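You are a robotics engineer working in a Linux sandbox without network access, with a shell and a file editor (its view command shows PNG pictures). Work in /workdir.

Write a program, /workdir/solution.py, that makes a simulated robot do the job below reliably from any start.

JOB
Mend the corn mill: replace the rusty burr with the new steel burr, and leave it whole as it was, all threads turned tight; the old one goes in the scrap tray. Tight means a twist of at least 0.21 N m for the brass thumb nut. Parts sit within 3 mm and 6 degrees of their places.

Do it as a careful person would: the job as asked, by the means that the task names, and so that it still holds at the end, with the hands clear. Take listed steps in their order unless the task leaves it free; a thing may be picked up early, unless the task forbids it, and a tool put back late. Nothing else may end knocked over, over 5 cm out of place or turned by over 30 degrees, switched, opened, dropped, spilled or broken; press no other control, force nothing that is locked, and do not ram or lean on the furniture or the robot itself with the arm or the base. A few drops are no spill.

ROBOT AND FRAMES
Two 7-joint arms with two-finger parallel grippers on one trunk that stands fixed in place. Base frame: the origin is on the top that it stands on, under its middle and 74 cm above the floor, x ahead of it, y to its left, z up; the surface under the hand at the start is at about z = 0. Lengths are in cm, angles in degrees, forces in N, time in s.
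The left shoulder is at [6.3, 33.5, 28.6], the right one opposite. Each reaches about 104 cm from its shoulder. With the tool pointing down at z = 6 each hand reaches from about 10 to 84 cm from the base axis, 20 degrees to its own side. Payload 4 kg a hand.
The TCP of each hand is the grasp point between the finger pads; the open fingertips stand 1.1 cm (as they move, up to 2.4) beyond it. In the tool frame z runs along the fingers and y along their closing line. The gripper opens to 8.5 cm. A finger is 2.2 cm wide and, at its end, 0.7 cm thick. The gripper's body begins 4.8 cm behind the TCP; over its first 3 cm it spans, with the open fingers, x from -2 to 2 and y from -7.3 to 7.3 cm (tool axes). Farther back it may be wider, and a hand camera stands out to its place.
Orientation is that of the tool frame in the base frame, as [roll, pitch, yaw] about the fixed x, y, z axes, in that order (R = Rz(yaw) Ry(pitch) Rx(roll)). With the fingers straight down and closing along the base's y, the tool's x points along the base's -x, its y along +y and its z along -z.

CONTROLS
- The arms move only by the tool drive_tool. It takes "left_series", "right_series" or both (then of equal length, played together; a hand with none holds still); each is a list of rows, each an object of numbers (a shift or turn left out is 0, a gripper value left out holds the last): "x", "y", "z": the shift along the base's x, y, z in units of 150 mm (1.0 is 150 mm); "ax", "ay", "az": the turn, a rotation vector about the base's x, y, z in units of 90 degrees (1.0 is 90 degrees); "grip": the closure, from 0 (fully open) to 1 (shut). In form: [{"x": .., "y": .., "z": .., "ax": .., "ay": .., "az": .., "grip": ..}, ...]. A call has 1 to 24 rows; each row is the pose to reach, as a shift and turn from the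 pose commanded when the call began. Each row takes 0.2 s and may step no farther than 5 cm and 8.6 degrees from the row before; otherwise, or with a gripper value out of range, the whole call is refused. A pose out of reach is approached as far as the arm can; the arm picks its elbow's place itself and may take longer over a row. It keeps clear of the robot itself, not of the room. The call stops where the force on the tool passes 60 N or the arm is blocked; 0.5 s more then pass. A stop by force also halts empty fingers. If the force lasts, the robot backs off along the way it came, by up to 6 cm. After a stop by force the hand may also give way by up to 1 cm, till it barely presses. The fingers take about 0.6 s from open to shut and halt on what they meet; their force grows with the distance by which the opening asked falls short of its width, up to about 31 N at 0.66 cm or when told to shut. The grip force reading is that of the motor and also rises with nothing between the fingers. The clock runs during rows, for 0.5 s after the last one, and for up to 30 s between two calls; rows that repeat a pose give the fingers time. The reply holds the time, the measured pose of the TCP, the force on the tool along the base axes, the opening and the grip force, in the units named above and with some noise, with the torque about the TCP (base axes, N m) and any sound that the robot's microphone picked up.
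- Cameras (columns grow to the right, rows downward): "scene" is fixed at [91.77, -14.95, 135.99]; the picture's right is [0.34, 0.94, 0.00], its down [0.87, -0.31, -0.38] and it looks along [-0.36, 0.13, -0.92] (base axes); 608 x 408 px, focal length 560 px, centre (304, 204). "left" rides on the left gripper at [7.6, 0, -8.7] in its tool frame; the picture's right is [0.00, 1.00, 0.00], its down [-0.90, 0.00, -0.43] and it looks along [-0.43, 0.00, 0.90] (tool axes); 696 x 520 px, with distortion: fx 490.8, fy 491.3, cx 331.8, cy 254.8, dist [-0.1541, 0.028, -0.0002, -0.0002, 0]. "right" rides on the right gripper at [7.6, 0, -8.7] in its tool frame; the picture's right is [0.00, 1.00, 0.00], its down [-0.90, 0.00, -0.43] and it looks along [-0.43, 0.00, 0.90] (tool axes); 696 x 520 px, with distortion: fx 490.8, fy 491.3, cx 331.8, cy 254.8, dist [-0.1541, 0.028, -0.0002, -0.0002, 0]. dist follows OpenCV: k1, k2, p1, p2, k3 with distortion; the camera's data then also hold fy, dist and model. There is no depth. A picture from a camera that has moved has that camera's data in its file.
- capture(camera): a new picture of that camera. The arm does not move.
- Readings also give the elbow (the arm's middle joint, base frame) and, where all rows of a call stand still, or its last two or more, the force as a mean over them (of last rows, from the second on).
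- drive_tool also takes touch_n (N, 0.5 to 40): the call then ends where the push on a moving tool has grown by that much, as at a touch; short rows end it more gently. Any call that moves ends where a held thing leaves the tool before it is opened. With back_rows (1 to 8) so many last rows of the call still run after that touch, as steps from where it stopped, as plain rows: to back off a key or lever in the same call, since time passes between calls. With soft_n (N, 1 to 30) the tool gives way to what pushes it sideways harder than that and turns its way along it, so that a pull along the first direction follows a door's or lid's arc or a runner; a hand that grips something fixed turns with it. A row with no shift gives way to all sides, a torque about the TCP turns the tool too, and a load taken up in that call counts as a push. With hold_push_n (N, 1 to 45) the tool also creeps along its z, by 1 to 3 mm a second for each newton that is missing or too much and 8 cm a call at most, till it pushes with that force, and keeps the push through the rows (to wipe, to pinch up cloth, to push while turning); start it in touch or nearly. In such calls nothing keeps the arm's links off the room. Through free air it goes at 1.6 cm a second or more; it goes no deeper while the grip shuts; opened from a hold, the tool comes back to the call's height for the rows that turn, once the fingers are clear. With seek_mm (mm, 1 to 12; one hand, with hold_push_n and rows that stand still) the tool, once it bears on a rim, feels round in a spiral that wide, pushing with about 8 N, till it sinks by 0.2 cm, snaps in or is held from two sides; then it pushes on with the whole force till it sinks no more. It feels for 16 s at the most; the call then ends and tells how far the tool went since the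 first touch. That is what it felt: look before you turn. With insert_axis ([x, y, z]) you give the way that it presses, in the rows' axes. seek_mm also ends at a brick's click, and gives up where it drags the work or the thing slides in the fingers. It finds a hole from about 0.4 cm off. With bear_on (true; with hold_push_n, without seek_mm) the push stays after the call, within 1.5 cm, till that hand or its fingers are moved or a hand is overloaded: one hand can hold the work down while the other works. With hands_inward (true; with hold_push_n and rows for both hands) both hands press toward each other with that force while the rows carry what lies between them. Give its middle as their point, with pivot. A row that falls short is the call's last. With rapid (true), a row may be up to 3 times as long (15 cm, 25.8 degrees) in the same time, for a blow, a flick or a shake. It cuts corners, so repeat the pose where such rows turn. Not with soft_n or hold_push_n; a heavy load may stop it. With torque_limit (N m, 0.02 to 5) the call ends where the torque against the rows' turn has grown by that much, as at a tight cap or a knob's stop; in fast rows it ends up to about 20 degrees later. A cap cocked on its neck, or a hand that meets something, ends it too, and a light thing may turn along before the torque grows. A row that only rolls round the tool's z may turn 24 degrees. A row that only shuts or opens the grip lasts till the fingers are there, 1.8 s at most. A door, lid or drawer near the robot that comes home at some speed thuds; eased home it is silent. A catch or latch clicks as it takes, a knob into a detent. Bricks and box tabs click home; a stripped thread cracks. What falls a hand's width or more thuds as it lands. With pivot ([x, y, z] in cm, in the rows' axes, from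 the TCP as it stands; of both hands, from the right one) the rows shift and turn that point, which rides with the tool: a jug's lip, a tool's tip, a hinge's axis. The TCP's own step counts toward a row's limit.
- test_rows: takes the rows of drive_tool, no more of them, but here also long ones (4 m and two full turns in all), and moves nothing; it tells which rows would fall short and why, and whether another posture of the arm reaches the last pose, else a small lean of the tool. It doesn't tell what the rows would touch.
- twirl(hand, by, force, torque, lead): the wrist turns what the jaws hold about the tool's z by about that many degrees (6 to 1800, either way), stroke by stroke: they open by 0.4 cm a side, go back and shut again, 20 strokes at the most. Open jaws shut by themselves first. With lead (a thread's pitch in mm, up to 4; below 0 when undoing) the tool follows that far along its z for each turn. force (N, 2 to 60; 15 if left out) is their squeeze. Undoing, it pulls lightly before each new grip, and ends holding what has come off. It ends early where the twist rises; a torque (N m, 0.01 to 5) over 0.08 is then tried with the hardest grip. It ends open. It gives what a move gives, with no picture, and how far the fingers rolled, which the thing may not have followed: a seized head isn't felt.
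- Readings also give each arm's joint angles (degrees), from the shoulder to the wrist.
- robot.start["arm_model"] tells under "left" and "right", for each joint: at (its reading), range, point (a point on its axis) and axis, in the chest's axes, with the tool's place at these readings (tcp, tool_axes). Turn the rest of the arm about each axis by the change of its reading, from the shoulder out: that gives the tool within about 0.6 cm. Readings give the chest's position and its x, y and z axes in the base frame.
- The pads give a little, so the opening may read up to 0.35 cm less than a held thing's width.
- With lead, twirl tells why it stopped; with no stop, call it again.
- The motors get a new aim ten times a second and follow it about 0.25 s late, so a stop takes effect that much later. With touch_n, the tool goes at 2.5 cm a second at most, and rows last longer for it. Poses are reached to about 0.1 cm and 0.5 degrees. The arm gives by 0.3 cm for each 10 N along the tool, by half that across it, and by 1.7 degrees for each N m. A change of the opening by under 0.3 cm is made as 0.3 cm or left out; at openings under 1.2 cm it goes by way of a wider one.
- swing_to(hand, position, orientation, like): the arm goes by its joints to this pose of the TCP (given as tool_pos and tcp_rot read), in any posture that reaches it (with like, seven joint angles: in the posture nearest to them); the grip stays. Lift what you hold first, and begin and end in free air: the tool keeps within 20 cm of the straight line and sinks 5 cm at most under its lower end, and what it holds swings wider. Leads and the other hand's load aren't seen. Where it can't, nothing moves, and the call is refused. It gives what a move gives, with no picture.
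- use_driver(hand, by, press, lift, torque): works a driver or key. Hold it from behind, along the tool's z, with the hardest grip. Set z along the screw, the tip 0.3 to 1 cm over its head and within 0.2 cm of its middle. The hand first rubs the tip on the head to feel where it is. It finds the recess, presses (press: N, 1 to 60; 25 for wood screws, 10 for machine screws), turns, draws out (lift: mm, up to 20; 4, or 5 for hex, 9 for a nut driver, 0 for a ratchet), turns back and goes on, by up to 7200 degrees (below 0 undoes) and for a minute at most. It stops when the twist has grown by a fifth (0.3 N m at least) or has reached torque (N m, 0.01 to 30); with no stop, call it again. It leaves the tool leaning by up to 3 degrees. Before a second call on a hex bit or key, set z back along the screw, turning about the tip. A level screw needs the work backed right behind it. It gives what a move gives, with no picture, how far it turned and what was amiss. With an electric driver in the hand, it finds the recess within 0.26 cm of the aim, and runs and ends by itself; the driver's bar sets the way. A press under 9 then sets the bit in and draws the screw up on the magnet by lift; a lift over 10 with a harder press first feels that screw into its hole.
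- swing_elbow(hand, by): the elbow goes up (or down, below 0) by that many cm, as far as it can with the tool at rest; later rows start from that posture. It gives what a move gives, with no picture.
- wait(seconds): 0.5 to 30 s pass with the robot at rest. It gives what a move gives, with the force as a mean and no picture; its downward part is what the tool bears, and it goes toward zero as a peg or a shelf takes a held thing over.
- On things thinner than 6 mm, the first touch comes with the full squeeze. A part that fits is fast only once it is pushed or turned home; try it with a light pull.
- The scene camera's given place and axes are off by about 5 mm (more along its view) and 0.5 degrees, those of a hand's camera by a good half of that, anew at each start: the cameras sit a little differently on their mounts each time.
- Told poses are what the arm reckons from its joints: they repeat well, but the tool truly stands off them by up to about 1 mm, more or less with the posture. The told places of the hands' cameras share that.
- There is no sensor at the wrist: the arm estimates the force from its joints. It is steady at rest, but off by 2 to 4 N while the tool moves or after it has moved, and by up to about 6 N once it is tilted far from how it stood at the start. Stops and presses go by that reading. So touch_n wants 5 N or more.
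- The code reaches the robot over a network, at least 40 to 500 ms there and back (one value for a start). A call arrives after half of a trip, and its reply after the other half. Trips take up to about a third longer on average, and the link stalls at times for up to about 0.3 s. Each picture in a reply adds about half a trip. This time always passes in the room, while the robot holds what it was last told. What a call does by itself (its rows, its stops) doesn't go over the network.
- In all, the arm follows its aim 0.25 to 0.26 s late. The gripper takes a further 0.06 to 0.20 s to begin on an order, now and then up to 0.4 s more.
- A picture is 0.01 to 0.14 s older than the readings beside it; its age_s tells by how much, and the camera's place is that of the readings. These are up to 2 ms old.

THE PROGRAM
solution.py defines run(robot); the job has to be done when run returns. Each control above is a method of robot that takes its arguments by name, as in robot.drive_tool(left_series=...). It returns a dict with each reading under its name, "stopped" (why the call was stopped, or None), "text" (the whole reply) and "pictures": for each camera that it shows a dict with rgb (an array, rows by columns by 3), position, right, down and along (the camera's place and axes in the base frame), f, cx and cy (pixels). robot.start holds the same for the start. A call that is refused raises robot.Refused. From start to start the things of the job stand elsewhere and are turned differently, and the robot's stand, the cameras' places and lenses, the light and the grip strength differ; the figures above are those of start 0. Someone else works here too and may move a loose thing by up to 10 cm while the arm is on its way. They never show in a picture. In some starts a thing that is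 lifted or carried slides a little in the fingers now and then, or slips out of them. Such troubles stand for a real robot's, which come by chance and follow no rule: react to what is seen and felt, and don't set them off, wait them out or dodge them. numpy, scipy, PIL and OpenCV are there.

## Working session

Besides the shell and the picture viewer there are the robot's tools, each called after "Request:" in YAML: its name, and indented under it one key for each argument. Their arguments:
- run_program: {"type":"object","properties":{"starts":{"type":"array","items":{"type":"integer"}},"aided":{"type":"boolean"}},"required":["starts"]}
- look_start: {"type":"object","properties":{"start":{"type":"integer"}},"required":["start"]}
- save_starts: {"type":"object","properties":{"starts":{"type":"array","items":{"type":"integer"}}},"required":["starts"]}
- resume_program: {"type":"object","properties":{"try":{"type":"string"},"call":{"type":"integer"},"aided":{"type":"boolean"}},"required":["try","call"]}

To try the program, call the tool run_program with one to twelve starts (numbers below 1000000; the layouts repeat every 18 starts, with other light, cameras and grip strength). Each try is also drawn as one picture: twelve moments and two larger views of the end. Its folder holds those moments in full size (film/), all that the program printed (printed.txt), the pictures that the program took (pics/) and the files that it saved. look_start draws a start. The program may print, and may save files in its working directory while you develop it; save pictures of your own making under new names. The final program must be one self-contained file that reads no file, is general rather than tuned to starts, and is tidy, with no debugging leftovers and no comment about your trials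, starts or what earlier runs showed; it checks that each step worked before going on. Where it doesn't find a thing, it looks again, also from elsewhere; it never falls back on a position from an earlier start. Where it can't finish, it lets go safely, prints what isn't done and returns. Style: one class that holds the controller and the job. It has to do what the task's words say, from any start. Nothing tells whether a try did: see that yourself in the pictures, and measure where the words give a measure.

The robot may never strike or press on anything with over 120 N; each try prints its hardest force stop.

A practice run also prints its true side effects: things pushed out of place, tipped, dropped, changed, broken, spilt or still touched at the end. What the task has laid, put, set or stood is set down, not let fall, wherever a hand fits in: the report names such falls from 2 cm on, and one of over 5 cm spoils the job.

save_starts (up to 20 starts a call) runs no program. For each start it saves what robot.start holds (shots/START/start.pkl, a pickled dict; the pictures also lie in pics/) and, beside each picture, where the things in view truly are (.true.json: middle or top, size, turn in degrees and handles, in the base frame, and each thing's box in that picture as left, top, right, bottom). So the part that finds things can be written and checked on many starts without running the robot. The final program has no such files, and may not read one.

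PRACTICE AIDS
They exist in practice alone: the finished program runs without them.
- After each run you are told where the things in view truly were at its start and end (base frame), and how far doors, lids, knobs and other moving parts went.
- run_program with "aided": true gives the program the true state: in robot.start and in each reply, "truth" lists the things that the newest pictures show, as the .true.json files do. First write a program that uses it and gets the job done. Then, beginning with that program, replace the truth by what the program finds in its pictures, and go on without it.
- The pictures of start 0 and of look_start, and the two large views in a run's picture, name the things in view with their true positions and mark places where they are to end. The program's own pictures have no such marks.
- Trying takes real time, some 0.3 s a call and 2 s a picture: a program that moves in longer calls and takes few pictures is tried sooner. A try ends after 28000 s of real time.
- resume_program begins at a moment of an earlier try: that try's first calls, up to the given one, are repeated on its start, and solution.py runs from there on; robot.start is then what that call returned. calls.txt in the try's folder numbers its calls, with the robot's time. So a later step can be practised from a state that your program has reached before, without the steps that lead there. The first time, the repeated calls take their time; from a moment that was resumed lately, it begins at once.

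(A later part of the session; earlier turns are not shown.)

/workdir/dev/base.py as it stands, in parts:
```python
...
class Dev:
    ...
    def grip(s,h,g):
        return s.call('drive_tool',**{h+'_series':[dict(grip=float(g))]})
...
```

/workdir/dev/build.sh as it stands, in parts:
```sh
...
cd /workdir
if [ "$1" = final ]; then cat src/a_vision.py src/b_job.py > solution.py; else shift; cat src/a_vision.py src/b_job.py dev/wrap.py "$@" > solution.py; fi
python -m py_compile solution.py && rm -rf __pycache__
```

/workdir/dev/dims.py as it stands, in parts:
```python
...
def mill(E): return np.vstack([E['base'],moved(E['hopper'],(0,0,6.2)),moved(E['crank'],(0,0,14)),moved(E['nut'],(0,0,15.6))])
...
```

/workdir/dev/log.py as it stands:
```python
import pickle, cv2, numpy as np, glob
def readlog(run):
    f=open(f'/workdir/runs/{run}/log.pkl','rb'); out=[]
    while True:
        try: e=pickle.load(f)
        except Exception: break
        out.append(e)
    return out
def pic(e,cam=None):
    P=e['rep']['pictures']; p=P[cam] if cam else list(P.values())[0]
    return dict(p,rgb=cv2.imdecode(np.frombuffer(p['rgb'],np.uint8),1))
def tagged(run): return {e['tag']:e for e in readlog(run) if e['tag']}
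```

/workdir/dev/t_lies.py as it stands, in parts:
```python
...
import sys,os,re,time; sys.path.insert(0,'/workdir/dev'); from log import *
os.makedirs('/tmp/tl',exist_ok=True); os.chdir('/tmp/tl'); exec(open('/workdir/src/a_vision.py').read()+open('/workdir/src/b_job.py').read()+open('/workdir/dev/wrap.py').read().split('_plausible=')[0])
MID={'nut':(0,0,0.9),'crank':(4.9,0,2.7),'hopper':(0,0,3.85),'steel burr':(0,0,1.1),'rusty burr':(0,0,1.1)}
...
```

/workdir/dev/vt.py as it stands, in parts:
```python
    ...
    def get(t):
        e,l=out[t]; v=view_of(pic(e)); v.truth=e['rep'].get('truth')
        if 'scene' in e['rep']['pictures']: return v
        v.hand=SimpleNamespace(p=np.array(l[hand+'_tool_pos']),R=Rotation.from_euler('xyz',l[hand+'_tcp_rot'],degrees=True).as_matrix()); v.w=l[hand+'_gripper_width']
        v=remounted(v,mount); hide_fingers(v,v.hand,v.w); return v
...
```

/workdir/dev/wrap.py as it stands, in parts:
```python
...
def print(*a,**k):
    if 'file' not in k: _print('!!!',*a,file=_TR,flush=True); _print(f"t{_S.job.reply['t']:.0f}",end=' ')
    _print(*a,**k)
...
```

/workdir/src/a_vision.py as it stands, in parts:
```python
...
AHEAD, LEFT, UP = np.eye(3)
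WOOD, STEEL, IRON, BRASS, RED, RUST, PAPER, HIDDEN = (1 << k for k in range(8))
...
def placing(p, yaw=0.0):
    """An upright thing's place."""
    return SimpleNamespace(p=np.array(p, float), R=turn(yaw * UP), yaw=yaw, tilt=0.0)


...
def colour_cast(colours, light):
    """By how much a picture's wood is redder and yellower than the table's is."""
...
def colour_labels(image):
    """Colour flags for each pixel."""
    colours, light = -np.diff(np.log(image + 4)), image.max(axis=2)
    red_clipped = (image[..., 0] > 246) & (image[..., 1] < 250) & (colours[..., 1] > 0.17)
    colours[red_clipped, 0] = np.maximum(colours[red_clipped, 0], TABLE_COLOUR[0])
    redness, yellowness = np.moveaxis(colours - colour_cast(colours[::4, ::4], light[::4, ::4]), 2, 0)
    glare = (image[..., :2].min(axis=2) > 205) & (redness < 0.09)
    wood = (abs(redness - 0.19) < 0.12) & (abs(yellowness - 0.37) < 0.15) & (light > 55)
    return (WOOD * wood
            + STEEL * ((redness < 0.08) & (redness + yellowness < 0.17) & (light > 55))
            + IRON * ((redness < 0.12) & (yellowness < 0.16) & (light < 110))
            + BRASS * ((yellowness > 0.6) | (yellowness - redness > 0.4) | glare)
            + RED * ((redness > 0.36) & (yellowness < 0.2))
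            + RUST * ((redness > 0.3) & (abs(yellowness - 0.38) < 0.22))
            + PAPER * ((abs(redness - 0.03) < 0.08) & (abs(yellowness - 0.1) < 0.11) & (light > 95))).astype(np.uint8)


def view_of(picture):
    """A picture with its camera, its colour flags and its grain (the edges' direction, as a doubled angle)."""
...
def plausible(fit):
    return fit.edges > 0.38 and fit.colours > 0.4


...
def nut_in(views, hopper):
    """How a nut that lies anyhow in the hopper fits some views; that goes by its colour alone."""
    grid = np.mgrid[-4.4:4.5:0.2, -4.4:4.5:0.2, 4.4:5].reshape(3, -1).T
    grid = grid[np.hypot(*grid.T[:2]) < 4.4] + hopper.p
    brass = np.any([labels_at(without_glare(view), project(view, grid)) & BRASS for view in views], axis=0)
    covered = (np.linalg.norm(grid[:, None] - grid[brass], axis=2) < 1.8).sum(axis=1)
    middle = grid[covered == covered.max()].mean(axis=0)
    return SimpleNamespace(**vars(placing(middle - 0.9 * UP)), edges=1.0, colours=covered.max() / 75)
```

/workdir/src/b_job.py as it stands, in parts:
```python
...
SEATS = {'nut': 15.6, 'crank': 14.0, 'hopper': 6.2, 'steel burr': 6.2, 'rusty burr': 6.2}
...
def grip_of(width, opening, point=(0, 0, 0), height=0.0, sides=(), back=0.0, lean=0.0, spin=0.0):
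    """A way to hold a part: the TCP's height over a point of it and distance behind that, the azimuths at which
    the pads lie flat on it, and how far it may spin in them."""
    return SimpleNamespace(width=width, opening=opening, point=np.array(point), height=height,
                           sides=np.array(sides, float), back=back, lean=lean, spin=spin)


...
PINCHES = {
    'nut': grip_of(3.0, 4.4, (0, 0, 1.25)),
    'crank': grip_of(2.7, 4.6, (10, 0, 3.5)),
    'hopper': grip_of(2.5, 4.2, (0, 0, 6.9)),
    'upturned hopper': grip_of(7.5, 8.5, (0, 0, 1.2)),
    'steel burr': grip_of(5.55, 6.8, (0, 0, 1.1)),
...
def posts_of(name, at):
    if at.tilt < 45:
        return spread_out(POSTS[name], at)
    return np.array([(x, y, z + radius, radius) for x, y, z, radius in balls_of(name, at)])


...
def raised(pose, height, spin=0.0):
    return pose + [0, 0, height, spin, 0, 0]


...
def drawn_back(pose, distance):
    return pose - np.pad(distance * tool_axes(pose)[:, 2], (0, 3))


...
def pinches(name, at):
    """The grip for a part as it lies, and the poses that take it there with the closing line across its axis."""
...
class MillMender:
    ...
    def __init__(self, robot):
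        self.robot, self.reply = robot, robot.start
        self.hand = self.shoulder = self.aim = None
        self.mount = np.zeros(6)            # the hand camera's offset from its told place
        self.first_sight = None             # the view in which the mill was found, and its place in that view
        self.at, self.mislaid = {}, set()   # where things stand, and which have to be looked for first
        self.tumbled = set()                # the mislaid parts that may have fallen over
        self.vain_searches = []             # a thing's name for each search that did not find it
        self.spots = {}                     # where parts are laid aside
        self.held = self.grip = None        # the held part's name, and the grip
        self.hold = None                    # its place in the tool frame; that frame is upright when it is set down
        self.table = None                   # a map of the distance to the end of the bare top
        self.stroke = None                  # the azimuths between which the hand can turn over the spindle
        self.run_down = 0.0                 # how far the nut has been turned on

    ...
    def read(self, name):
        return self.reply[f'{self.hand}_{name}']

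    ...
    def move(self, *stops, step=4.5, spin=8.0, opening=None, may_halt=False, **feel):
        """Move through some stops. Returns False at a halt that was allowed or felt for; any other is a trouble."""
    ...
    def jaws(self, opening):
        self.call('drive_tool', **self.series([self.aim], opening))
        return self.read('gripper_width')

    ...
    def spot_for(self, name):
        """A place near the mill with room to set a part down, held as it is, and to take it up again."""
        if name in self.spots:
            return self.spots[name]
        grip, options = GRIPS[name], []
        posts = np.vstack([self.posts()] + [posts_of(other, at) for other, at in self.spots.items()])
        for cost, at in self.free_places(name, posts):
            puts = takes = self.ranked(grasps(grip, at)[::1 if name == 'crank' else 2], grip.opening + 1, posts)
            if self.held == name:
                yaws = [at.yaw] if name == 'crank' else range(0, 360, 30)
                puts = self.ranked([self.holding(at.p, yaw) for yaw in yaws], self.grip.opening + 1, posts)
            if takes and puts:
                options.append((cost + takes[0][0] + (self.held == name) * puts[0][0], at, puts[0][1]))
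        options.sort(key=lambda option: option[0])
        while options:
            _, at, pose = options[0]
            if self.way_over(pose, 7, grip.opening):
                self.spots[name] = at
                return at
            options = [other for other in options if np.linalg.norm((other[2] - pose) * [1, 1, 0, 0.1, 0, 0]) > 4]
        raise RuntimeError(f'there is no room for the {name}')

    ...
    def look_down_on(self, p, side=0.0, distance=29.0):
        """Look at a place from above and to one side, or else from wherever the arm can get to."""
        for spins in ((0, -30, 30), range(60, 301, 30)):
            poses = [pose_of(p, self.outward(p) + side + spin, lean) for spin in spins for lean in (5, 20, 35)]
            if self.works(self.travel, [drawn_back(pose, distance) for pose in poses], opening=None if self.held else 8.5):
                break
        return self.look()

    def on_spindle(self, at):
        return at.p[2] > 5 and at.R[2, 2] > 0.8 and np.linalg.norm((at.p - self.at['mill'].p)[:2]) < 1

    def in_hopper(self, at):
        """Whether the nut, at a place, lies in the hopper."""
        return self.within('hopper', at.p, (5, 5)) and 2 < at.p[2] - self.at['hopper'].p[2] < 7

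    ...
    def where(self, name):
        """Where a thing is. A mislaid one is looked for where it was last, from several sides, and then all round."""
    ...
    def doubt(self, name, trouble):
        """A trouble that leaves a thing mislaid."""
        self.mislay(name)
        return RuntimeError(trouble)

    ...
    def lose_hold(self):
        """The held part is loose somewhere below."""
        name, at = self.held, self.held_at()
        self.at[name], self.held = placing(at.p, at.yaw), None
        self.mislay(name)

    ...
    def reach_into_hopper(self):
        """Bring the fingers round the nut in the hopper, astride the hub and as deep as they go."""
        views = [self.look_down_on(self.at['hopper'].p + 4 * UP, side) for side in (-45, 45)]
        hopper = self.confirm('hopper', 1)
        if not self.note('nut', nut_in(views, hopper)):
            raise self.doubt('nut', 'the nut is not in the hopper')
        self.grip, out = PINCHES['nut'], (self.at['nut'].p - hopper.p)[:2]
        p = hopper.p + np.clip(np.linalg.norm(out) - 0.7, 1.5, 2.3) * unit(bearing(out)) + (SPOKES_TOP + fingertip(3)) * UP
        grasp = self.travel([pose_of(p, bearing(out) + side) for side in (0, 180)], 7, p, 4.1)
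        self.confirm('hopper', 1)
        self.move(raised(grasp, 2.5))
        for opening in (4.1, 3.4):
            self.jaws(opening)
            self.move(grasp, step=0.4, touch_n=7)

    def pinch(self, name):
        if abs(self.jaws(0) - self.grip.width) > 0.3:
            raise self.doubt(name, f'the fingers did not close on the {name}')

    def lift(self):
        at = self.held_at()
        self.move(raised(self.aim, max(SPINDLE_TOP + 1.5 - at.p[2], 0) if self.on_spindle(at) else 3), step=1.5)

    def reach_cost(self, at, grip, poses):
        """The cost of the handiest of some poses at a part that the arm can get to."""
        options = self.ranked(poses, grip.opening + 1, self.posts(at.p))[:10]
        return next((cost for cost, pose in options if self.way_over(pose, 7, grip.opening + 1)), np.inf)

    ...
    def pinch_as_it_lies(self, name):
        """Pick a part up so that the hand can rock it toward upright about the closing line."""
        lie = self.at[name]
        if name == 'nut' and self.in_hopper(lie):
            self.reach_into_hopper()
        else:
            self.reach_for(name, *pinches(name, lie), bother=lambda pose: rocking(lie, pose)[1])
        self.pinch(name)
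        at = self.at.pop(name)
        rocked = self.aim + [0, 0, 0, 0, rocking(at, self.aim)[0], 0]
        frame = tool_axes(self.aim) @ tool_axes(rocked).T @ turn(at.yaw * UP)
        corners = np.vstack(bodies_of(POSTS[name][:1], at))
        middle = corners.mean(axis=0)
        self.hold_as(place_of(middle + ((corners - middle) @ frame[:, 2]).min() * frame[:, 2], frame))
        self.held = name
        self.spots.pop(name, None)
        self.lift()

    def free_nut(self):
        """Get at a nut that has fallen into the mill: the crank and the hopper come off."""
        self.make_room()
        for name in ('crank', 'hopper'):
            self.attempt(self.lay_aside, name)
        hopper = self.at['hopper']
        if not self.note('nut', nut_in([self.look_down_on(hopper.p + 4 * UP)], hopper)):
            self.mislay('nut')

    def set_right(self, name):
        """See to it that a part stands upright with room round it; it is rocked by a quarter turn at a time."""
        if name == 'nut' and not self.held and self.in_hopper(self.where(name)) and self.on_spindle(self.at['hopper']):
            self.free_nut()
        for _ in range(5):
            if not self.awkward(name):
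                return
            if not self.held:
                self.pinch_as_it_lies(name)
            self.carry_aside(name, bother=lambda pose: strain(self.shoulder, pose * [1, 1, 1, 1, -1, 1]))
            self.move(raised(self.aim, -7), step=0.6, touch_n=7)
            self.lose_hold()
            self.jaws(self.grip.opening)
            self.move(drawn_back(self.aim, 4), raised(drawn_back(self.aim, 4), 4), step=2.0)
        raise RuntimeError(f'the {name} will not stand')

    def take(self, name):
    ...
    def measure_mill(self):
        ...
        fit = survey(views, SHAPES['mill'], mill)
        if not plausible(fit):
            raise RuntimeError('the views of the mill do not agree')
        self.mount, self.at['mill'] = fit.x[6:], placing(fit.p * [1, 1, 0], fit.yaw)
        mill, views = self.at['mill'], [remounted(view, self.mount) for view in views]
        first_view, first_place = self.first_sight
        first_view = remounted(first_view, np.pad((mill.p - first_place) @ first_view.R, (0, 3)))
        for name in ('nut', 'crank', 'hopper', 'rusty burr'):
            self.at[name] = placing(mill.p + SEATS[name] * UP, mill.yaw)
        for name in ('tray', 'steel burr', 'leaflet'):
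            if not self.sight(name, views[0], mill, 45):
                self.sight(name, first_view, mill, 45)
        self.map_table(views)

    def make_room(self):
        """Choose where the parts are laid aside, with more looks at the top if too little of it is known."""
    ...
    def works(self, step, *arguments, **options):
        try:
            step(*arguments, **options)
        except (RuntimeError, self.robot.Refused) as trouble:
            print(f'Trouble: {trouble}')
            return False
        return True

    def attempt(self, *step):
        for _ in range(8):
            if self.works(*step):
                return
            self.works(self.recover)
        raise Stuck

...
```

```bash
cd /workdir && cat dev/t_lab.py && ls dev && ls runs | sed 's/_start.*//' | sort | uniq -c && cat dev/wrap.py && cat dev/x_nut.py && cat dev/x_fall.py
```

```text
from vt import *
ims=[]
for a in sys.argv[3:]:
    run,ns=a.split(':'); L=readlog(run)
    for n in ns.split(','):
        e=[e for e in L if e['n']==int(n) and e['rep'].get('pictures')][0]; v=view_of(pic(e)); ims+=[v.image.astype(np.uint8),paint(v)]
sheet(ims,int(sys.argv[1]),float(sys.argv[2]))
base.py
build.sh
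cal.pkl
cal2.pkl
cast.pkl
crop.py
dims.pkl
dims.py
dims2.py
dims3.py
dry.py
e1.py
e2.py
e3.py
e4.py
e5.py
e6.py
e8.py
e9.py
fit0.py
log.py
mont.py
mot.py
pics.py
proxy.py
q1.py
q2.py
q3.py
q4.py
q5.py
q6.py
q7.py
q8.py
start1.pkl
t_blob.py
t_cast.py
t_cast2.py
t_cast3.py
t_cradle.py
t_fall.py
t_h.py
t_hand.py
t_k.py
t_lab.py
t_leaf.py
t_leaf2.py
t_leaf3.py
t_leaf3.sh
t_lies.py
t_mount.py
t_re.py
t_scene.py
t_survey.py
tags.py
tr.sh
vis.py
vt.py
wrap.py
x_drop.py
x_fall.py
x_nut.py
x_torque.py
      1 002
      1 003
      1 004
      1 005
      1 006
      1 007
      4 008
     12 009
     12 010
     12 011
     12 012
     12 013
     12 018
     12 019


# ======== development only: log of calls, pictures and fits ========
import pickle as _pk, time as _tm, sys as _sys
_N={'nut':'brass thumb nut','crank':'mill crank','hopper':'mill hopper','rusty burr':'rusty burr','steel burr':'steel burr','tray':'scrap','leaflet':'leaflet','mill':'mill hopper'}
def _true(truth,name):
    T={t['name']:t for t in truth or []}
    if _N[name] not in T: return None
    t=T[_N[name]]; yaw=t['yaw']
    if name=='tray': return placing(np.array(t['top'])*[1,1,0],yaw)
    c=np.array(t['centre'],float)
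    if name=='leaflet': return placing(c*[1,1,0]-9.65*unit(yaw+90),yaw)
    if name=='mill': return placing(c*[1,1,0],yaw)
    if name=='crank':
        s=np.radians(t['tilt']); c=c-(4.9*np.cos(s)+2.7*np.sin(s))*unit(yaw)-[0,0,2.7*np.cos(s)-4.9*np.sin(s)]
    else: c[2]-={'nut':0.9,'hopper':3.85}.get(name,1.1)
    a=placing(c,yaw); a.tilt=t['tilt']; return a
_TR=open('trace.txt','w'); _S=SimpleNamespace(job=None,truth=None)
def _say(*a): print(*a,file=_TR,flush=True)
def _stack():
    f=_sys._getframe(2); o=[]; name=''
    while f:
        if f.f_locals.get('self') is _S.job and f.f_code.co_name not in('call','attempt','works','run','<genexpr>','<listcomp>','look'):
            o.append(f.f_code.co_name); name=name or (f.f_locals.get('name') if f.f_code.co_name not in('use',) else '') or ''
        f=f.f_back
    return '.'.join(o[::-1])+(':'+name.replace(' ','_') if name else '')
def _r(v,n=2): return ' '.join(f'{x:.{n}f}' for x in v)
class _Log:
    def __init__(self, robot):
        self._r=robot; self.Refused,self.start,self._n,self._f=robot.Refused,robot.start,0,open('log.pkl','wb')
        self._rec('start',{},robot.start,'start')
    def _rec(self,name,k,rep,tag):
        pics={c:dict(p,rgb=cv2.imencode('.png',np.ascontiguousarray(p['rgb']),[cv2.IMWRITE_PNG_COMPRESSION,1])[1].tobytes()) for c,p in rep.get('pictures',{}).items()}
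        if pics: _S.truth=rep.get('truth')
        _pk.dump(dict(n=self._n,name=name,args=k,tag=tag,cpu=_tm.process_time(),wall=_tm.time(),rep=dict(rep,pictures=pics),mount=None if _S.job is None else _S.job.mount),self._f); self._f.flush()
    def __getattr__(self,name):
        def f(**k):
            tag=_stack()
            try: rep=getattr(self._r,name)(**k)
            except self.Refused as e:
                _say(self._n,tag,name,'REFUSED',e); raise
            if name!='test_rows': self._n+=1
            self._rec(name,k,rep,tag); h=_S.job.hand or 'right'
            if name=='test_rows':
                if 'every row' not in rep['text']: _say('    test',tag,rep['text'][:200])
            elif 't' in rep:
                e=rep[h+'_tcp_rot']; extra=[x for x in rep['text'][rep['text'].find('chest axes'):].split('\n')[1:] if not x.startswith('stopped')]
                _say(f"{self._n} t{rep['t']:.0f} {tag} {'' if name=='drive_tool' else name} [{_r(rep[h+'_tool_pos'])} | {e[2]:.0f} {-e[1]:.1f} {wrap(e[0]-180):.1f}] F{_r(rep[h+'_force'],0)} Mz{rep[h+'_moment'][2]} w{rep[h+'_gripper_width']} J{_r(rep[h+'_joint angles'],0)} e{rep[h+'_elbow'][2]:.0f} {(rep['stopped'] or '')[:110]} {extra or ''}")
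            else: _say(self._n,'PIC',tag)
            return rep
        return f
_plausible=plausible
_MID={'nut':(0,0,0.9),'crank':(4.9,0,2.7),'hopper':(0,0,3.85),'steel burr':(0,0,1.1),'rusty burr':(0,0,1.1)}
def plausible(fit):
    L=_sys._getframe(1).f_locals; name=L.get('name') if _sys._getframe(1).f_code.co_name in('note','glimpse','confirm') else _S.job.held or 'mill'
    if not getattr(fit,'said',0):
        fit.said=1; t=_true(_S.truth,name); per=SHAPES[name].period; e=fit.p-t.p if t else 0
        if t and name in _MID and max(t.tilt,fit.tilt)>15: e=fit.p+fit.R@_MID[name]-[x['centre'] for x in _S.truth if x['name']==_N[name]][0]
        _say(f"      fit {name} [{_r(fit.p)}] yaw {fit.yaw:.1f} tilt {fit.tilt:.1f} e{fit.edges:.2f} c{fit.colours:.2f}"+('' if _plausible(fit) else ' NO')+(f" ERR {_r(e)} yaw {wrap(fit.yaw-t.yaw,per) if per else 0:.1f} true tilt {t.tilt}" if t else '')+(' mount '+_r(fit.x[6:]) if hasattr(fit,'x') and fit.x[6:].any() else ''))
    return _plausible(fit)
_print=print
def print(*a,**k):
    if 'file' not in k: _print('!!!',*a,file=_TR,flush=True); _print(f"t{_S.job.reply['t']:.0f}",end=' ')
    _print(*a,**k)
_choose=MillMender.spot_for
def _choose2(self,name):
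    new=name not in self.spots; at=_choose(self,name)
    if new: _say('   SPOT',name,_r(at.p,0),round(at.yaw))
    return at
MillMender.spot_for=_choose2
def _after(job): pass
def run(robot):
    _S.job=J=MillMender(_Log(robot)); J.run(); _after(J); print(f'cpu {_tm.process_time():.0f}')

# ---- experiment: drop the nut over the hopper on purpose, on its way off and on its way on
import os as _os
_NUM=int(_os.getcwd().rsplit('start',1)[-1]) if 'start' in _os.getcwd() else 0
_S.drop=False; _rng=np.random.default_rng(_NUM)
_carry=MillMender.carry
def _carry2(self,p,yaws,height,bother=None):
    if _S.drop and self.held=='nut':
        _S.drop=False; q=self.at['mill'].p+_rng.uniform(0.6,5)*unit(_rng.uniform(0,360))
        _carry(self,q+17*UP,range(0,360,15),_rng.uniform(2,4)); _say('   DROP nut',_r(q))
        name=self.held; self.held=None; self.jaws(4); self.held=name; self.lose_hold(); self.jaws(0); raise RuntimeError('dropped nut')
    return _carry(self,p,yaws,height,bother)
MillMender.carry=_carry2
def run(robot):
    _S.job=J=MillMender(_Log(robot))
    for step in (J.find_mill,J.measure_mill,J.make_room,J.undo_nut): J.attempt(step)
    for k,step in enumerate([(J.lay_aside,'nut'),(J.run_nut_down,)]):
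        _S.drop=True; t=J.reply['t']
        try: J.attempt(*step); ok=True
        except Stuck: ok=False
        T=[x for x in _S.truth or [] if x['name']==_N['nut']]
        print('RESULT',k,ok,'not dropped' if _S.drop else '',f"{J.reply['t']-t:.0f}s",[(x['centre'],x['tilt']) for x in T])
        if not ok: J.give_up(); break
    else: J.attempt(J.tighten_nut)
    print('end')

# ---- experiment: drop each part on purpose from the carrying height and let the program recover
import os as _os
_NUM=int(_os.getcwd().rsplit('start',1)[-1]) if 'start' in _os.getcwd() else 0
_S.drop=False; _rng=np.random.default_rng(_NUM)
_series=MillMender.series
def _series2(self,poses,opening=None):
    out=_series(self,poses,opening)
    if _S.drop and self.held and _sys._getframe(1).f_code.co_name=='move' and 'carry' in _stack():
        P=np.array(poses); d=np.linalg.norm(P[:,:2]-self.at['mill'].p[:2],axis=1); e=np.linalg.norm(P[:,:2]-P[-1,:2],axis=1)
        ok=np.flatnonzero((P[:,2]>P[:,2].max()-3)&(d>(11 if self.held!='nut' else 8))&((e>9)|(self.held!='rusty burr')))
        if len(ok):
            k=int(_rng.choice(ok)); rows=out[f'{self.hand}_series']; _S.drop=False
            for r in rows[k:]: r['grip']=float(1-(self.grip.width+0.8)/8.53)
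            del rows[k+4:]; _say('   DROP',self.held,'row',k,_r(poses[k])); name=self.held
            self.call('drive_tool',**out); self.aim=self.measured(); self.lose_hold(); self.jaws(0); raise RuntimeError('dropped '+name)
    return out
MillMender.series=_series2
def run(robot):
    _S.job=J=MillMender(_Log(robot))
    for step in (J.find_mill,J.measure_mill,J.make_room,J.undo_nut): J.attempt(step)
    for name in ('nut','crank','hopper','rusty burr','steel burr'):
        _S.drop=True; t=J.reply['t']
        try: J.attempt(*((J.scrap,) if name=='rusty burr' else (J.install,name) if name=='steel burr' else (J.lay_aside,name))); ok=True
        except Stuck: ok=False
        T=[x for x in _S.truth or [] if x['name']==_N[name]]
        print('RESULT',name,ok,'not dropped' if _S.drop else '',f"{J.reply['t']-t:.0f}s",[(x['centre'],x['tilt']) for x in T])
        if not ok:
            _S.drop=False; J.give_up()
            if J.held: break
            if name in J.mislaid: J.at.pop(name,None)
        if J.reply['t']>1100: break
    print('end')
```

```bash
cd /workdir && cat dev/vt.py && cat > dev/t_px.py <<'EOF'
from vt import *
L=readlog('019_start72')
e=[e for e in L if e['n']==169 and e['rep'].get('pictures')][0]; v=view_of(pic(e))
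im=v.image; col=-np.diff(np.log(im+4)); cast=colour_cast(col[::4,::4],im.max(axis=2)[::4,::4]); print('cast',cast)
for (x,y) in [(300,365),(310,350),(333,340),(360,365),(333,390),(333,305),(200,100),(400,150),(100,250)]:
    print((x,y),im[y,x].round(),(col[y,x]-cast).round(2),v.labels[y,x])
EOF
cd dev && python t_px.py; cd ..; grep -h "fit nut" runs/01[0-9]_start*/trace.txt | awk '{for(i=1;i<=NF;i++){if($i~/^e[0-9]/)e=substr($i,2); if($i~/^c[0-9]/)c=substr($i,2)}; if(e>0.55 && c<0.75) print e,c}' | sort -k2 -n | tail -150 | awk '{printf "%s/%s ",$1,$2}'
```

```text
import sys,pickle,json,time; sys.path.insert(0,'/workdir/dev'); sys.path.insert(0,'/workdir/src')
from a_vision import *
from log import *
N={'nut':'brass thumb nut','crank':'mill crank','hopper':'mill hopper','rusty burr':'rusty burr','steel burr':'steel burr','tray':'scrap','leaflet':'leaflet','mill':'mill hopper'}
def true(truth,name):
    T={t['name']:t for t in truth}
    if N[name] not in T: return None
    t=T[N[name]]; yaw=t['yaw']
    if name=='tray': return placing(np.array(t['top'])*[1,1,0],yaw)
    c=np.array(t['centre'],float)
    if name=='leaflet': return placing(c*[1,1,0]-9.65*unit(yaw+90),yaw)
    if name=='mill': return placing(c*[1,1,0],yaw)
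    if name=='crank':
        s=np.radians(t['tilt']); c=c-(4.9*np.cos(s)+2.7*np.sin(s))*unit(yaw)-[0,0,2.7*np.cos(s)-4.9*np.sin(s)]
    else: c[2]-={'nut':0.9,'hopper':3.85}.get(name,1.1)
    if abs(c[2])<0.12: c[2]=0
    a=placing(c,yaw); a.tilt=t['tilt']; return a
def views(run,mount=np.zeros(6),hand='right'):
    out={}; last=None
    for e in readlog(run):
        r=e['rep']
        if 't' in r: last=r
        if e['tag'] and r.get('pictures'): out[e['tag']]=(e,last)
    def get(t):
        e,l=out[t]; v=view_of(pic(e)); v.truth=e['rep'].get('truth')
        if 'scene' in e['rep']['pictures']: return v
        v.hand=SimpleNamespace(p=np.array(l[hand+'_tool_pos']),R=Rotation.from_euler('xyz',l[hand+'_tcp_rot'],degrees=True).as_matrix()); v.w=l[hand+'_gripper_width']
        v=remounted(v,mount); hide_fingers(v,v.hand,v.w); return v
    return out,get
COL={WOOD:(200,160,110),PAPER:(255,255,255),STEEL:(120,160,255),IRON:(50,50,50),RUST:(200,90,0),RED:(255,0,0),BRASS:(255,255,0)}
def paint(v):
    o=np.zeros(v.image.shape,np.uint8); o[:]=(0,120,0)
    for k,c in COL.items(): o[(v.labels&k)>0]=c
    h=v.labels==HIDDEN; o[h]=np.clip(v.image[h]*1.5+[40,0,60],0,255); return o
def overlay(v,fits,im=None):
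    im=v.image.astype(np.uint8) if im is None else im
    for name,f in fits:
        uv,_,seen=edges_in(v,SHAPES[name].edges,f.p,f.R)
        for a in uv[seen]: cv2.circle(im,tuple(map(int,a*8)),9,(0,255,0),-1,cv2.LINE_AA,3)
    return im
def sheet(ims,cols,sc=1,f='/workdir/view/a.png'):
    ims=[cv2.resize(i,None,fx=sc,fy=sc,interpolation=cv2.INTER_AREA if sc<1 else cv2.INTER_CUBIC) for i in ims]
    H=max(i.shape[0] for i in ims); W=max(i.shape[1] for i in ims); ims=[cv2.copyMakeBorder(i,0,H-i.shape[0],0,W-i.shape[1],0) for i in ims]
    while len(ims)%cols: ims.append(np.zeros_like(ims[0]))
    cv2.imwrite(f,np.vstack([np.hstack(ims[i:i+cols]) for i in range(0,len(ims),cols)])[:,:,::-1])
def err(f,t,name): return np.r_[f.p-t.p,wrap(f.yaw-t.yaw,SHAPES[name].period) if SHAPES[name].period else 0]
cast [-0.03729999 -0.02746702]
(300, 365) [203. 201. 137.] [0.05 0.4 ] 0
(310, 350) [203. 200. 140.] [0.05 0.37] 0
(333, 340) [205. 202. 154.] [0.05 0.29] 0
(360, 365) [205. 203. 147.] [0.05 0.34] 0
(333, 390) [204. 202. 156.] [0.05 0.28] 0
(333, 305) [59. 35.  3.] [0.51 1.72] 8
(200, 100) [88. 73. 52.] [0.22 0.35] 1
(400, 150) [83. 71. 51.] [0.2  0.34] 1
(100, 250) [78. 65. 45.] [0.21 0.36] 1
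0.56/0.00 0.56/0.00 0.57/0.00 0.57/0.00 0.57/0.00 0.59/0.00 0.60/0.00 0.60/0.00 0.61/0.00 0.62/0.00 0.64/0.00 0.64/0.00 0.65/0.00 0.67/0.00 0.67/0.00 1.00/0.00 1.00/0.00 1.00/0.00 1.00/0.00 1.00/0.00 1.00/0.00 1.00/0.00 1.00/0.00 1.00/0.00 1.00/0.00 1.00/0.00 1.00/0.00 1.00/0.00 1.00/0.00 1.00/0.00 1.00/0.00 1.00/0.00 1.00/0.00 1.00/0.00 1.00/0.00 1.00/0.00 1.00/0.00 1.00/0.00 1.00/0.00 1.00/0.00 1.00/0.00 1.00/0.00 1.00/0.00 1.00/0.00 1.00/0.00 1.00/0.00 1.00/0.00 1.00/0.00 1.00/0.00 1.00/0.00 1.00/0.00 1.00/0.00 1.00/0.00 1.00/0.00 1.00/0.00 1.00/0.00 1.00/0.00 1.00/0.00 1.00/0.00 1.00/0.00 1.00/0.00 1.00/0.00 1.00/0.00 1.00/0.00 1.00/0.00 1.00/0.00 1.00/0.00 1.00/0.00 1.00/0.00 1.00/0.00 1.00/0.01 1.00/0.01 1.00/0.01 1.00/0.01 1.00/0.01 1.00/0.04 1.00/0.04 1.00/0.04 1.00/0.04 1.00/0.04 1.00/0.04 1.00/0.05 1.00/0.05 1.00/0.08 1.00/0.09 1.00/0.13 1.00/0.25 0.92/0.31 0.93/0.31 0.91/0.38 0.91/0.38 0.84/0.69 0.86/0.71 
```

```bash
cd /workdir && cp -r src src_019 && python - <<'EOF'
import re
a=open('src/a_vision.py').read()
a=a.replace("""    glare = (image[..., :2].min(axis=2) > 205) & (redness < 0.09)
""","""    glare = (image[..., :2].min(axis=2) > np.where(yellowness > 0.24, 165, 205)) & (redness < 0.09)
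""")
a=a.replace("""    return fit.edges > 0.38 and fit.colours > 0.4
""","""    return fit.edges > 0.38 and fit.colours > (0.2 if 0.8 < fit.edges < 1 else 0.4)
""")
open('src/a_vision.py','w').write(a)
EOF
cat > dev/t_glare.py <<'EOF'
from vt import *
import glob,os,importlib.util
sp=importlib.util.spec_from_file_location('old','/workdir/src_019/a_vision.py'); old=importlib.util.module_from_spec(sp); sp.loader.exec_module(old)
out=[]
for d in sorted(glob.glob('/workdir/runs/01[0-9]_start*')):
    run=os.path.basename(d)
    try: L=[e for e in readlog(run) if e['rep'].get('pictures') and e['name']!='start']
    except Exception as x: continue
    for e in L[2::14]:
        p=pic(e); im=cv2.GaussianBlur(np.asarray(p['rgb'],np.float32),(0,0),0.7)
        a=old.colour_labels(im); b=colour_labels(im); n=int((a!=b).sum())
        out.append((n,run,e['n'],int(((a!=b)&((a&WOOD)>0)).sum())))
out.sort(reverse=True); print(len(out)); print(out[:25])
EOF
cd dev && timeout 550 python t_glare.py
```

```text
347
[(601, '012_start38', 150, 8), (547, '013_start57', 221, 2), (449, '013_start49', 249, 1), (294, '018_start63', 73, 2), (134, '013_start54', 277, 2), (127, '013_start54', 306, 1), (99, '012_start45', 8, 78), (83, '019_start72', 248, 27), (68, '019_start68', 241, 40), (61, '019_start67', 80, 12), (52, '019_start68', 206, 26), (50, '012_start38', 9, 11), (47, '011_start21', 199, 28), (43, '019_start69', 170, 26), (43, '019_start67', 163, 0), (41, '011_start33', 196, 9), (40, '019_start69', 306, 34), (40, '013_start53', 122, 1), (40, '013_start53', 7, 20), (40, '010_start13', 229, 22), (34, '019_start65', 82, 21), (34, '011_start18', 198, 11), (33, '013_start55', 90, 12), (27, '018_start62', 80, 14), (23, '013_start51', 7, 21)]
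```

```bash
cd /workdir && python - <<'EOF'
a=open('src/a_vision.py').read()
a=a.replace("(0.2 if 0.8 < fit.edges < 1 else 0.4)","(0.2 if fit.edges > 0.8 else 0.4)")
a=a.replace("edges=1.0, colours=covered.max() / 75","edges=0.5, colours=covered.max() / 75")
open('src/a_vision.py','w').write(a)
b=open('src/b_job.py').read()
def rep(x,y):
    global b
    assert b.count(x)==1,(b.count(x),x)
    b=b.replace(x,y)
rep("""        posts = np.vstack([self.posts()] + [posts_of(other, at) for other, at in self.spots.items()])
""","""        to_come = [(other, self.seat_of(other)) for other in ('crank', 'hopper') if name == 'nut']
        posts = np.vstack([self.posts()] + [posts_of(other, at) for other, at in [*self.spots.items(), *to_come]])
""")
rep("""    def on_spindle(self, at):
""","""    def seat_of(self, name):
        return placing(self.at['mill'].p + SEATS[name] * UP, self.at['mill'].yaw)

    def on_spindle(self, at):
""")
rep("""            self.at[name] = placing(mill.p + SEATS[name] * UP, mill.yaw)
""","""            self.at[name] = self.seat_of(name)
""")
rep("""        self.run_down = 0.0 ""","""        self.fishings = 0                   # how often the fingers have gone after the nut in the hopper
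        self.run_down = 0.0 """)
rep("""        views = [self.look_down_on(self.at['hopper'].p + 4 * UP, side) for side in (-45, 45)]
""","""        self.fishings += 1
        views = [self.look_down_on(self.where('hopper').p + 4 * UP, side) for side in (-45, 45)]
""")
rep("""            self.move(grasp, step=0.4, touch_n=7)

""","""            self.move(grasp, step=0.4, touch_n=7)
        if self.jaws(0) < 2.1:
            self.grip = PINCHES['nut on edge']

""")
rep("""    'crank': grip_of(2.7, 4.6, (10, 0, 3.5)),
""","""    'nut on edge': grip_of(1.8, 3.2),
    'crank': grip_of(2.7, 4.6, (10, 0, 3.5)),
""")
rep("""        if name == 'nut' and self.in_hopper(lie):
            self.reach_into_hopper()
""","""        fishing = name == 'nut' and self.in_hopper(lie)
        if fishing:
            self.reach_into_hopper()
""")
rep("""        self.spots.pop(name, None)
        self.lift()

    def free_nut(self):
        \"\"\"Get at a nut that has fallen into the mill: the crank and the hopper come off.\"\"\"
        self.make_room()
        for name in ('crank', 'hopper'):
            self.attempt(self.lay_aside, name)
""","""        self.spots.pop(name, None)
        self.lift()
        if fishing and not self.works(self.confirm, 'hopper', 0.7):
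            self.put_down_loosely()
            raise self.doubt('hopper', 'the hopper comes along with the nut')

    def put_down_loosely(self):
        \"\"\"Let a pinched part down till it is borne, and leave it to settle as it will.\"\"\"
        self.move(raised(self.aim, -7), step=0.6, touch_n=7)
        self.lose_hold()
        self.jaws(self.grip.opening)
        self.move(drawn_back(self.aim, 4), raised(drawn_back(self.aim, 4), 4), step=2.0)

    def nut_is_shut_in(self):
        \"\"\"Whether the nut has fallen to where the hopper has to be moved for it.\"\"\"
        hopper, nut = self.where('hopper'), self.where('nut')
        if self.in_hopper(nut):
            return self.on_spindle(hopper) or self.fishings > 1
        under_mill = self.on_spindle(hopper) and nut.p[2] < 5 and np.linalg.norm(nut.p - self.at['mill'].p) < 15
        return under_mill and self.reach_cost(nut, *pinches('nut', nut)) == np.inf

    def free_nut(self):
        \"\"\"Get at a nut that is shut in: the crank and the hopper go to new places on the top.\"\"\"
        self.make_room()
        for name in ('crank', 'hopper'):
            self.attempt(self.lay_aside, name)
        self.fishings = 0
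""")
rep("""        if name == 'nut' and not self.held and self.in_hopper(self.where(name)) and self.on_spindle(self.at['hopper']):
""","""        if name == 'nut' and not self.held and self.nut_is_shut_in():
""")
rep("""            self.move(raised(self.aim, -7), step=0.6, touch_n=7)
            self.lose_hold()
            self.jaws(self.grip.opening)
            self.move(drawn_back(self.aim, 4), raised(drawn_back(self.aim, 4), 4), step=2.0)
        raise RuntimeError(f'the {name} will not stand')
""","""            self.put_down_loosely()
        raise RuntimeError(f'the {name} will not stand')
""")
open('src/b_job.py','w').write(b)
EOF
cat dev/build.sh; cat dev/dry.py | head -80
```

```text
#!/bin/sh
cd /workdir
if [ "$1" = final ]; then cat src/a_vision.py src/b_job.py > solution.py; else shift; cat src/a_vision.py src/b_job.py dev/wrap.py "$@" > solution.py; fi
python -m py_compile solution.py && rm -rf __pycache__
"""dry run with a fake robot and fake fits, to catch python errors and see the plans"""
import sys,pickle,json,numpy as np,time,os
from scipy.spatial.transform import Rotation
s=int(sys.argv[1]); os.makedirs(f'/tmp/dry{s}',exist_ok=True); os.chdir(f'/tmp/dry{s}'); G={}; exec(compile(open('/workdir/solution.py').read(),'solution.py','exec'),G)
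globals().update({k:v for k,v in G.items() if k not in('print','run','__builtins__')})
st0=pickle.load(open(f'/workdir/shots/{s}/start.pkl','rb')); T=[]
for c in ['left','right','scene']: T+=json.load(open(f'/workdir/shots/{s}/pics/000_{c}.true.json'))['things']
W={n:_true(T,n) for n in _N}; M=W['mill']
if W['leaflet'] is None: W['leaflet']=placing([-12,M.p[1],0],90)
for n in('nut','crank','hopper','rusty burr'): W[n]=placing(M.p+SEATS[n]*UP,M.yaw)
W['steel burr'].p[2]=0
class R:
    class Refused(Exception): pass
    def __init__(self):
        self.start=st0; self.st={k:v for k,v in st0.items() if k not in('pictures','truth')}; self.st['pictures']={}; self.held=None; self.turned=0
    def hand(self,h): return SimpleNamespace(p=np.array(self.st[h+'_tool_pos'],float),R=Rotation.from_euler('xyz',self.st[h+'_tcp_rot'],degrees=True).as_matrix())
    def drive_tool(self,**k):
        self.st['stopped']=None
        for h in('left','right'):
            rows=k.get(h+'_series')
            if not rows: continue
            assert len(rows)<=24; json.dumps(k)
            V=np.array([[r.get(a,0) for a in('x','y','z','ax','ay','az')] for r in [{}]+rows]); d=np.diff(V,axis=0)
            assert np.linalg.norm(d[:,:3],axis=1).max()*15<=5, 'step'
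            a=np.linalg.norm(d[:,3:],axis=1).max()*90
            if a>8.6 and (np.abs(d[:,3:5]).max()>1e-4 or a>24): print('turn step',a)
            H=self.hand(h); self.st[h+'_tool_pos']=list(H.p+V[-1,:3]*15)
            self.st[h+'_tcp_rot']=list(Rotation.from_matrix(turn(V[-1,3:]*90)@H.R).as_euler('xyz',degrees=True)); H=self.hand(h)
            if self.held:
                Rr=H.R@self.hold.R; W[self.held]=SimpleNamespace(p=H.p+H.R@self.hold.p,R=Rr,yaw=bearing(Rr[:,0]))
                p=W[self.held].p
                if 'touch_n' in k and V[-1,2]<0:
                    fl=(16.3 if self.held=='nut' else SEATS[self.held]) if np.hypot(*(p-M.p)[:2])<1 else 0.4 if np.hypot(*(p-W['tray'].p)[:2])<3 else 0
                    if p[2]<fl: self.st[h+'_tool_pos'][2]+=fl-p[2]; p[2]=fl; self.st['stopped']='touch'
            if 'grip' in rows[-1]:
                w=8.53*(1-rows[-1]['grip'])
                if w<0.1:
                    n=min(GRIPS,key=lambda n:np.linalg.norm(W[n].p+GRIPS[n].height*UP-(GRIPS[n].back)*unit(bearing(H.R[:,0]))-H.p)); w=GRIPS[n].width
                    self.held=n; self.hold=SimpleNamespace(p=(W[n].p-H.p)@H.R,R=H.R.T@W[n].R)
                else: self.held=None
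                self.st[h+'_gripper_width']=w
            self.st[h+'_joint angles']=[0]*7
        self.st['t']+=0.2*len(rows or k['left_series'])+0.8
        return dict(self.st)
    def swing_to(self,hand,position,orientation,like=None):
        json.dumps([position,orientation,like]); self.st[hand+'_tool_pos']=position; self.st[hand+'_tcp_rot']=orientation; self.st['t']+=8; return dict(self.st)
    def swing_elbow(self,**k): return dict(self.st)
    def capture(self,camera):
        p=dict(st0['pictures'][camera])
        if camera!='scene': p=dict(st0['pictures']['scene'])
        return dict(stopped=None,text='',pictures={camera:p})
    def test_rows(self,**k):
        json.dumps(k); return dict(stopped=None,text='every row',pictures={})
    def twirl(self,**k): json.dumps(k); W['nut'].p[2]=15.6; return dict(self.st,stopped='torque asked')
def fake(views,thing,guess,*a,**k):
    n=[n for n in SHAPES if SHAPES[n] is thing][0]; w=W[n]; yaw=guess.yaw+wrap(w.yaw-guess.yaw,thing.period) if thing.period else guess.yaw
    return SimpleNamespace(p=w.p.copy(),R=turn((yaw-w.yaw)*UP)@w.R,yaw=yaw,tilt=0,x=np.zeros(12),edges=1,colours=1)
G['search']=G['refine']=fake; G['hide_fingers']=lambda *a:None
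G['labels_at']=lambda v,uv:(((uv-M.p)@unit(M.yaw+90)>-15)&(np.linalg.norm(uv-M.p,axis=-1)<36))*1; G['project']=lambda v,p:p
G['run'](R())
```

```bash
cd /workdir && sh dev/build.sh dev && for s in 1 10; do timeout 280 python dev/dry.py $s | tail -5; done
```

```text
t342 The mill is mended.
t342 cpu 6
t317 The mill is mended.
t317 cpu 6
```

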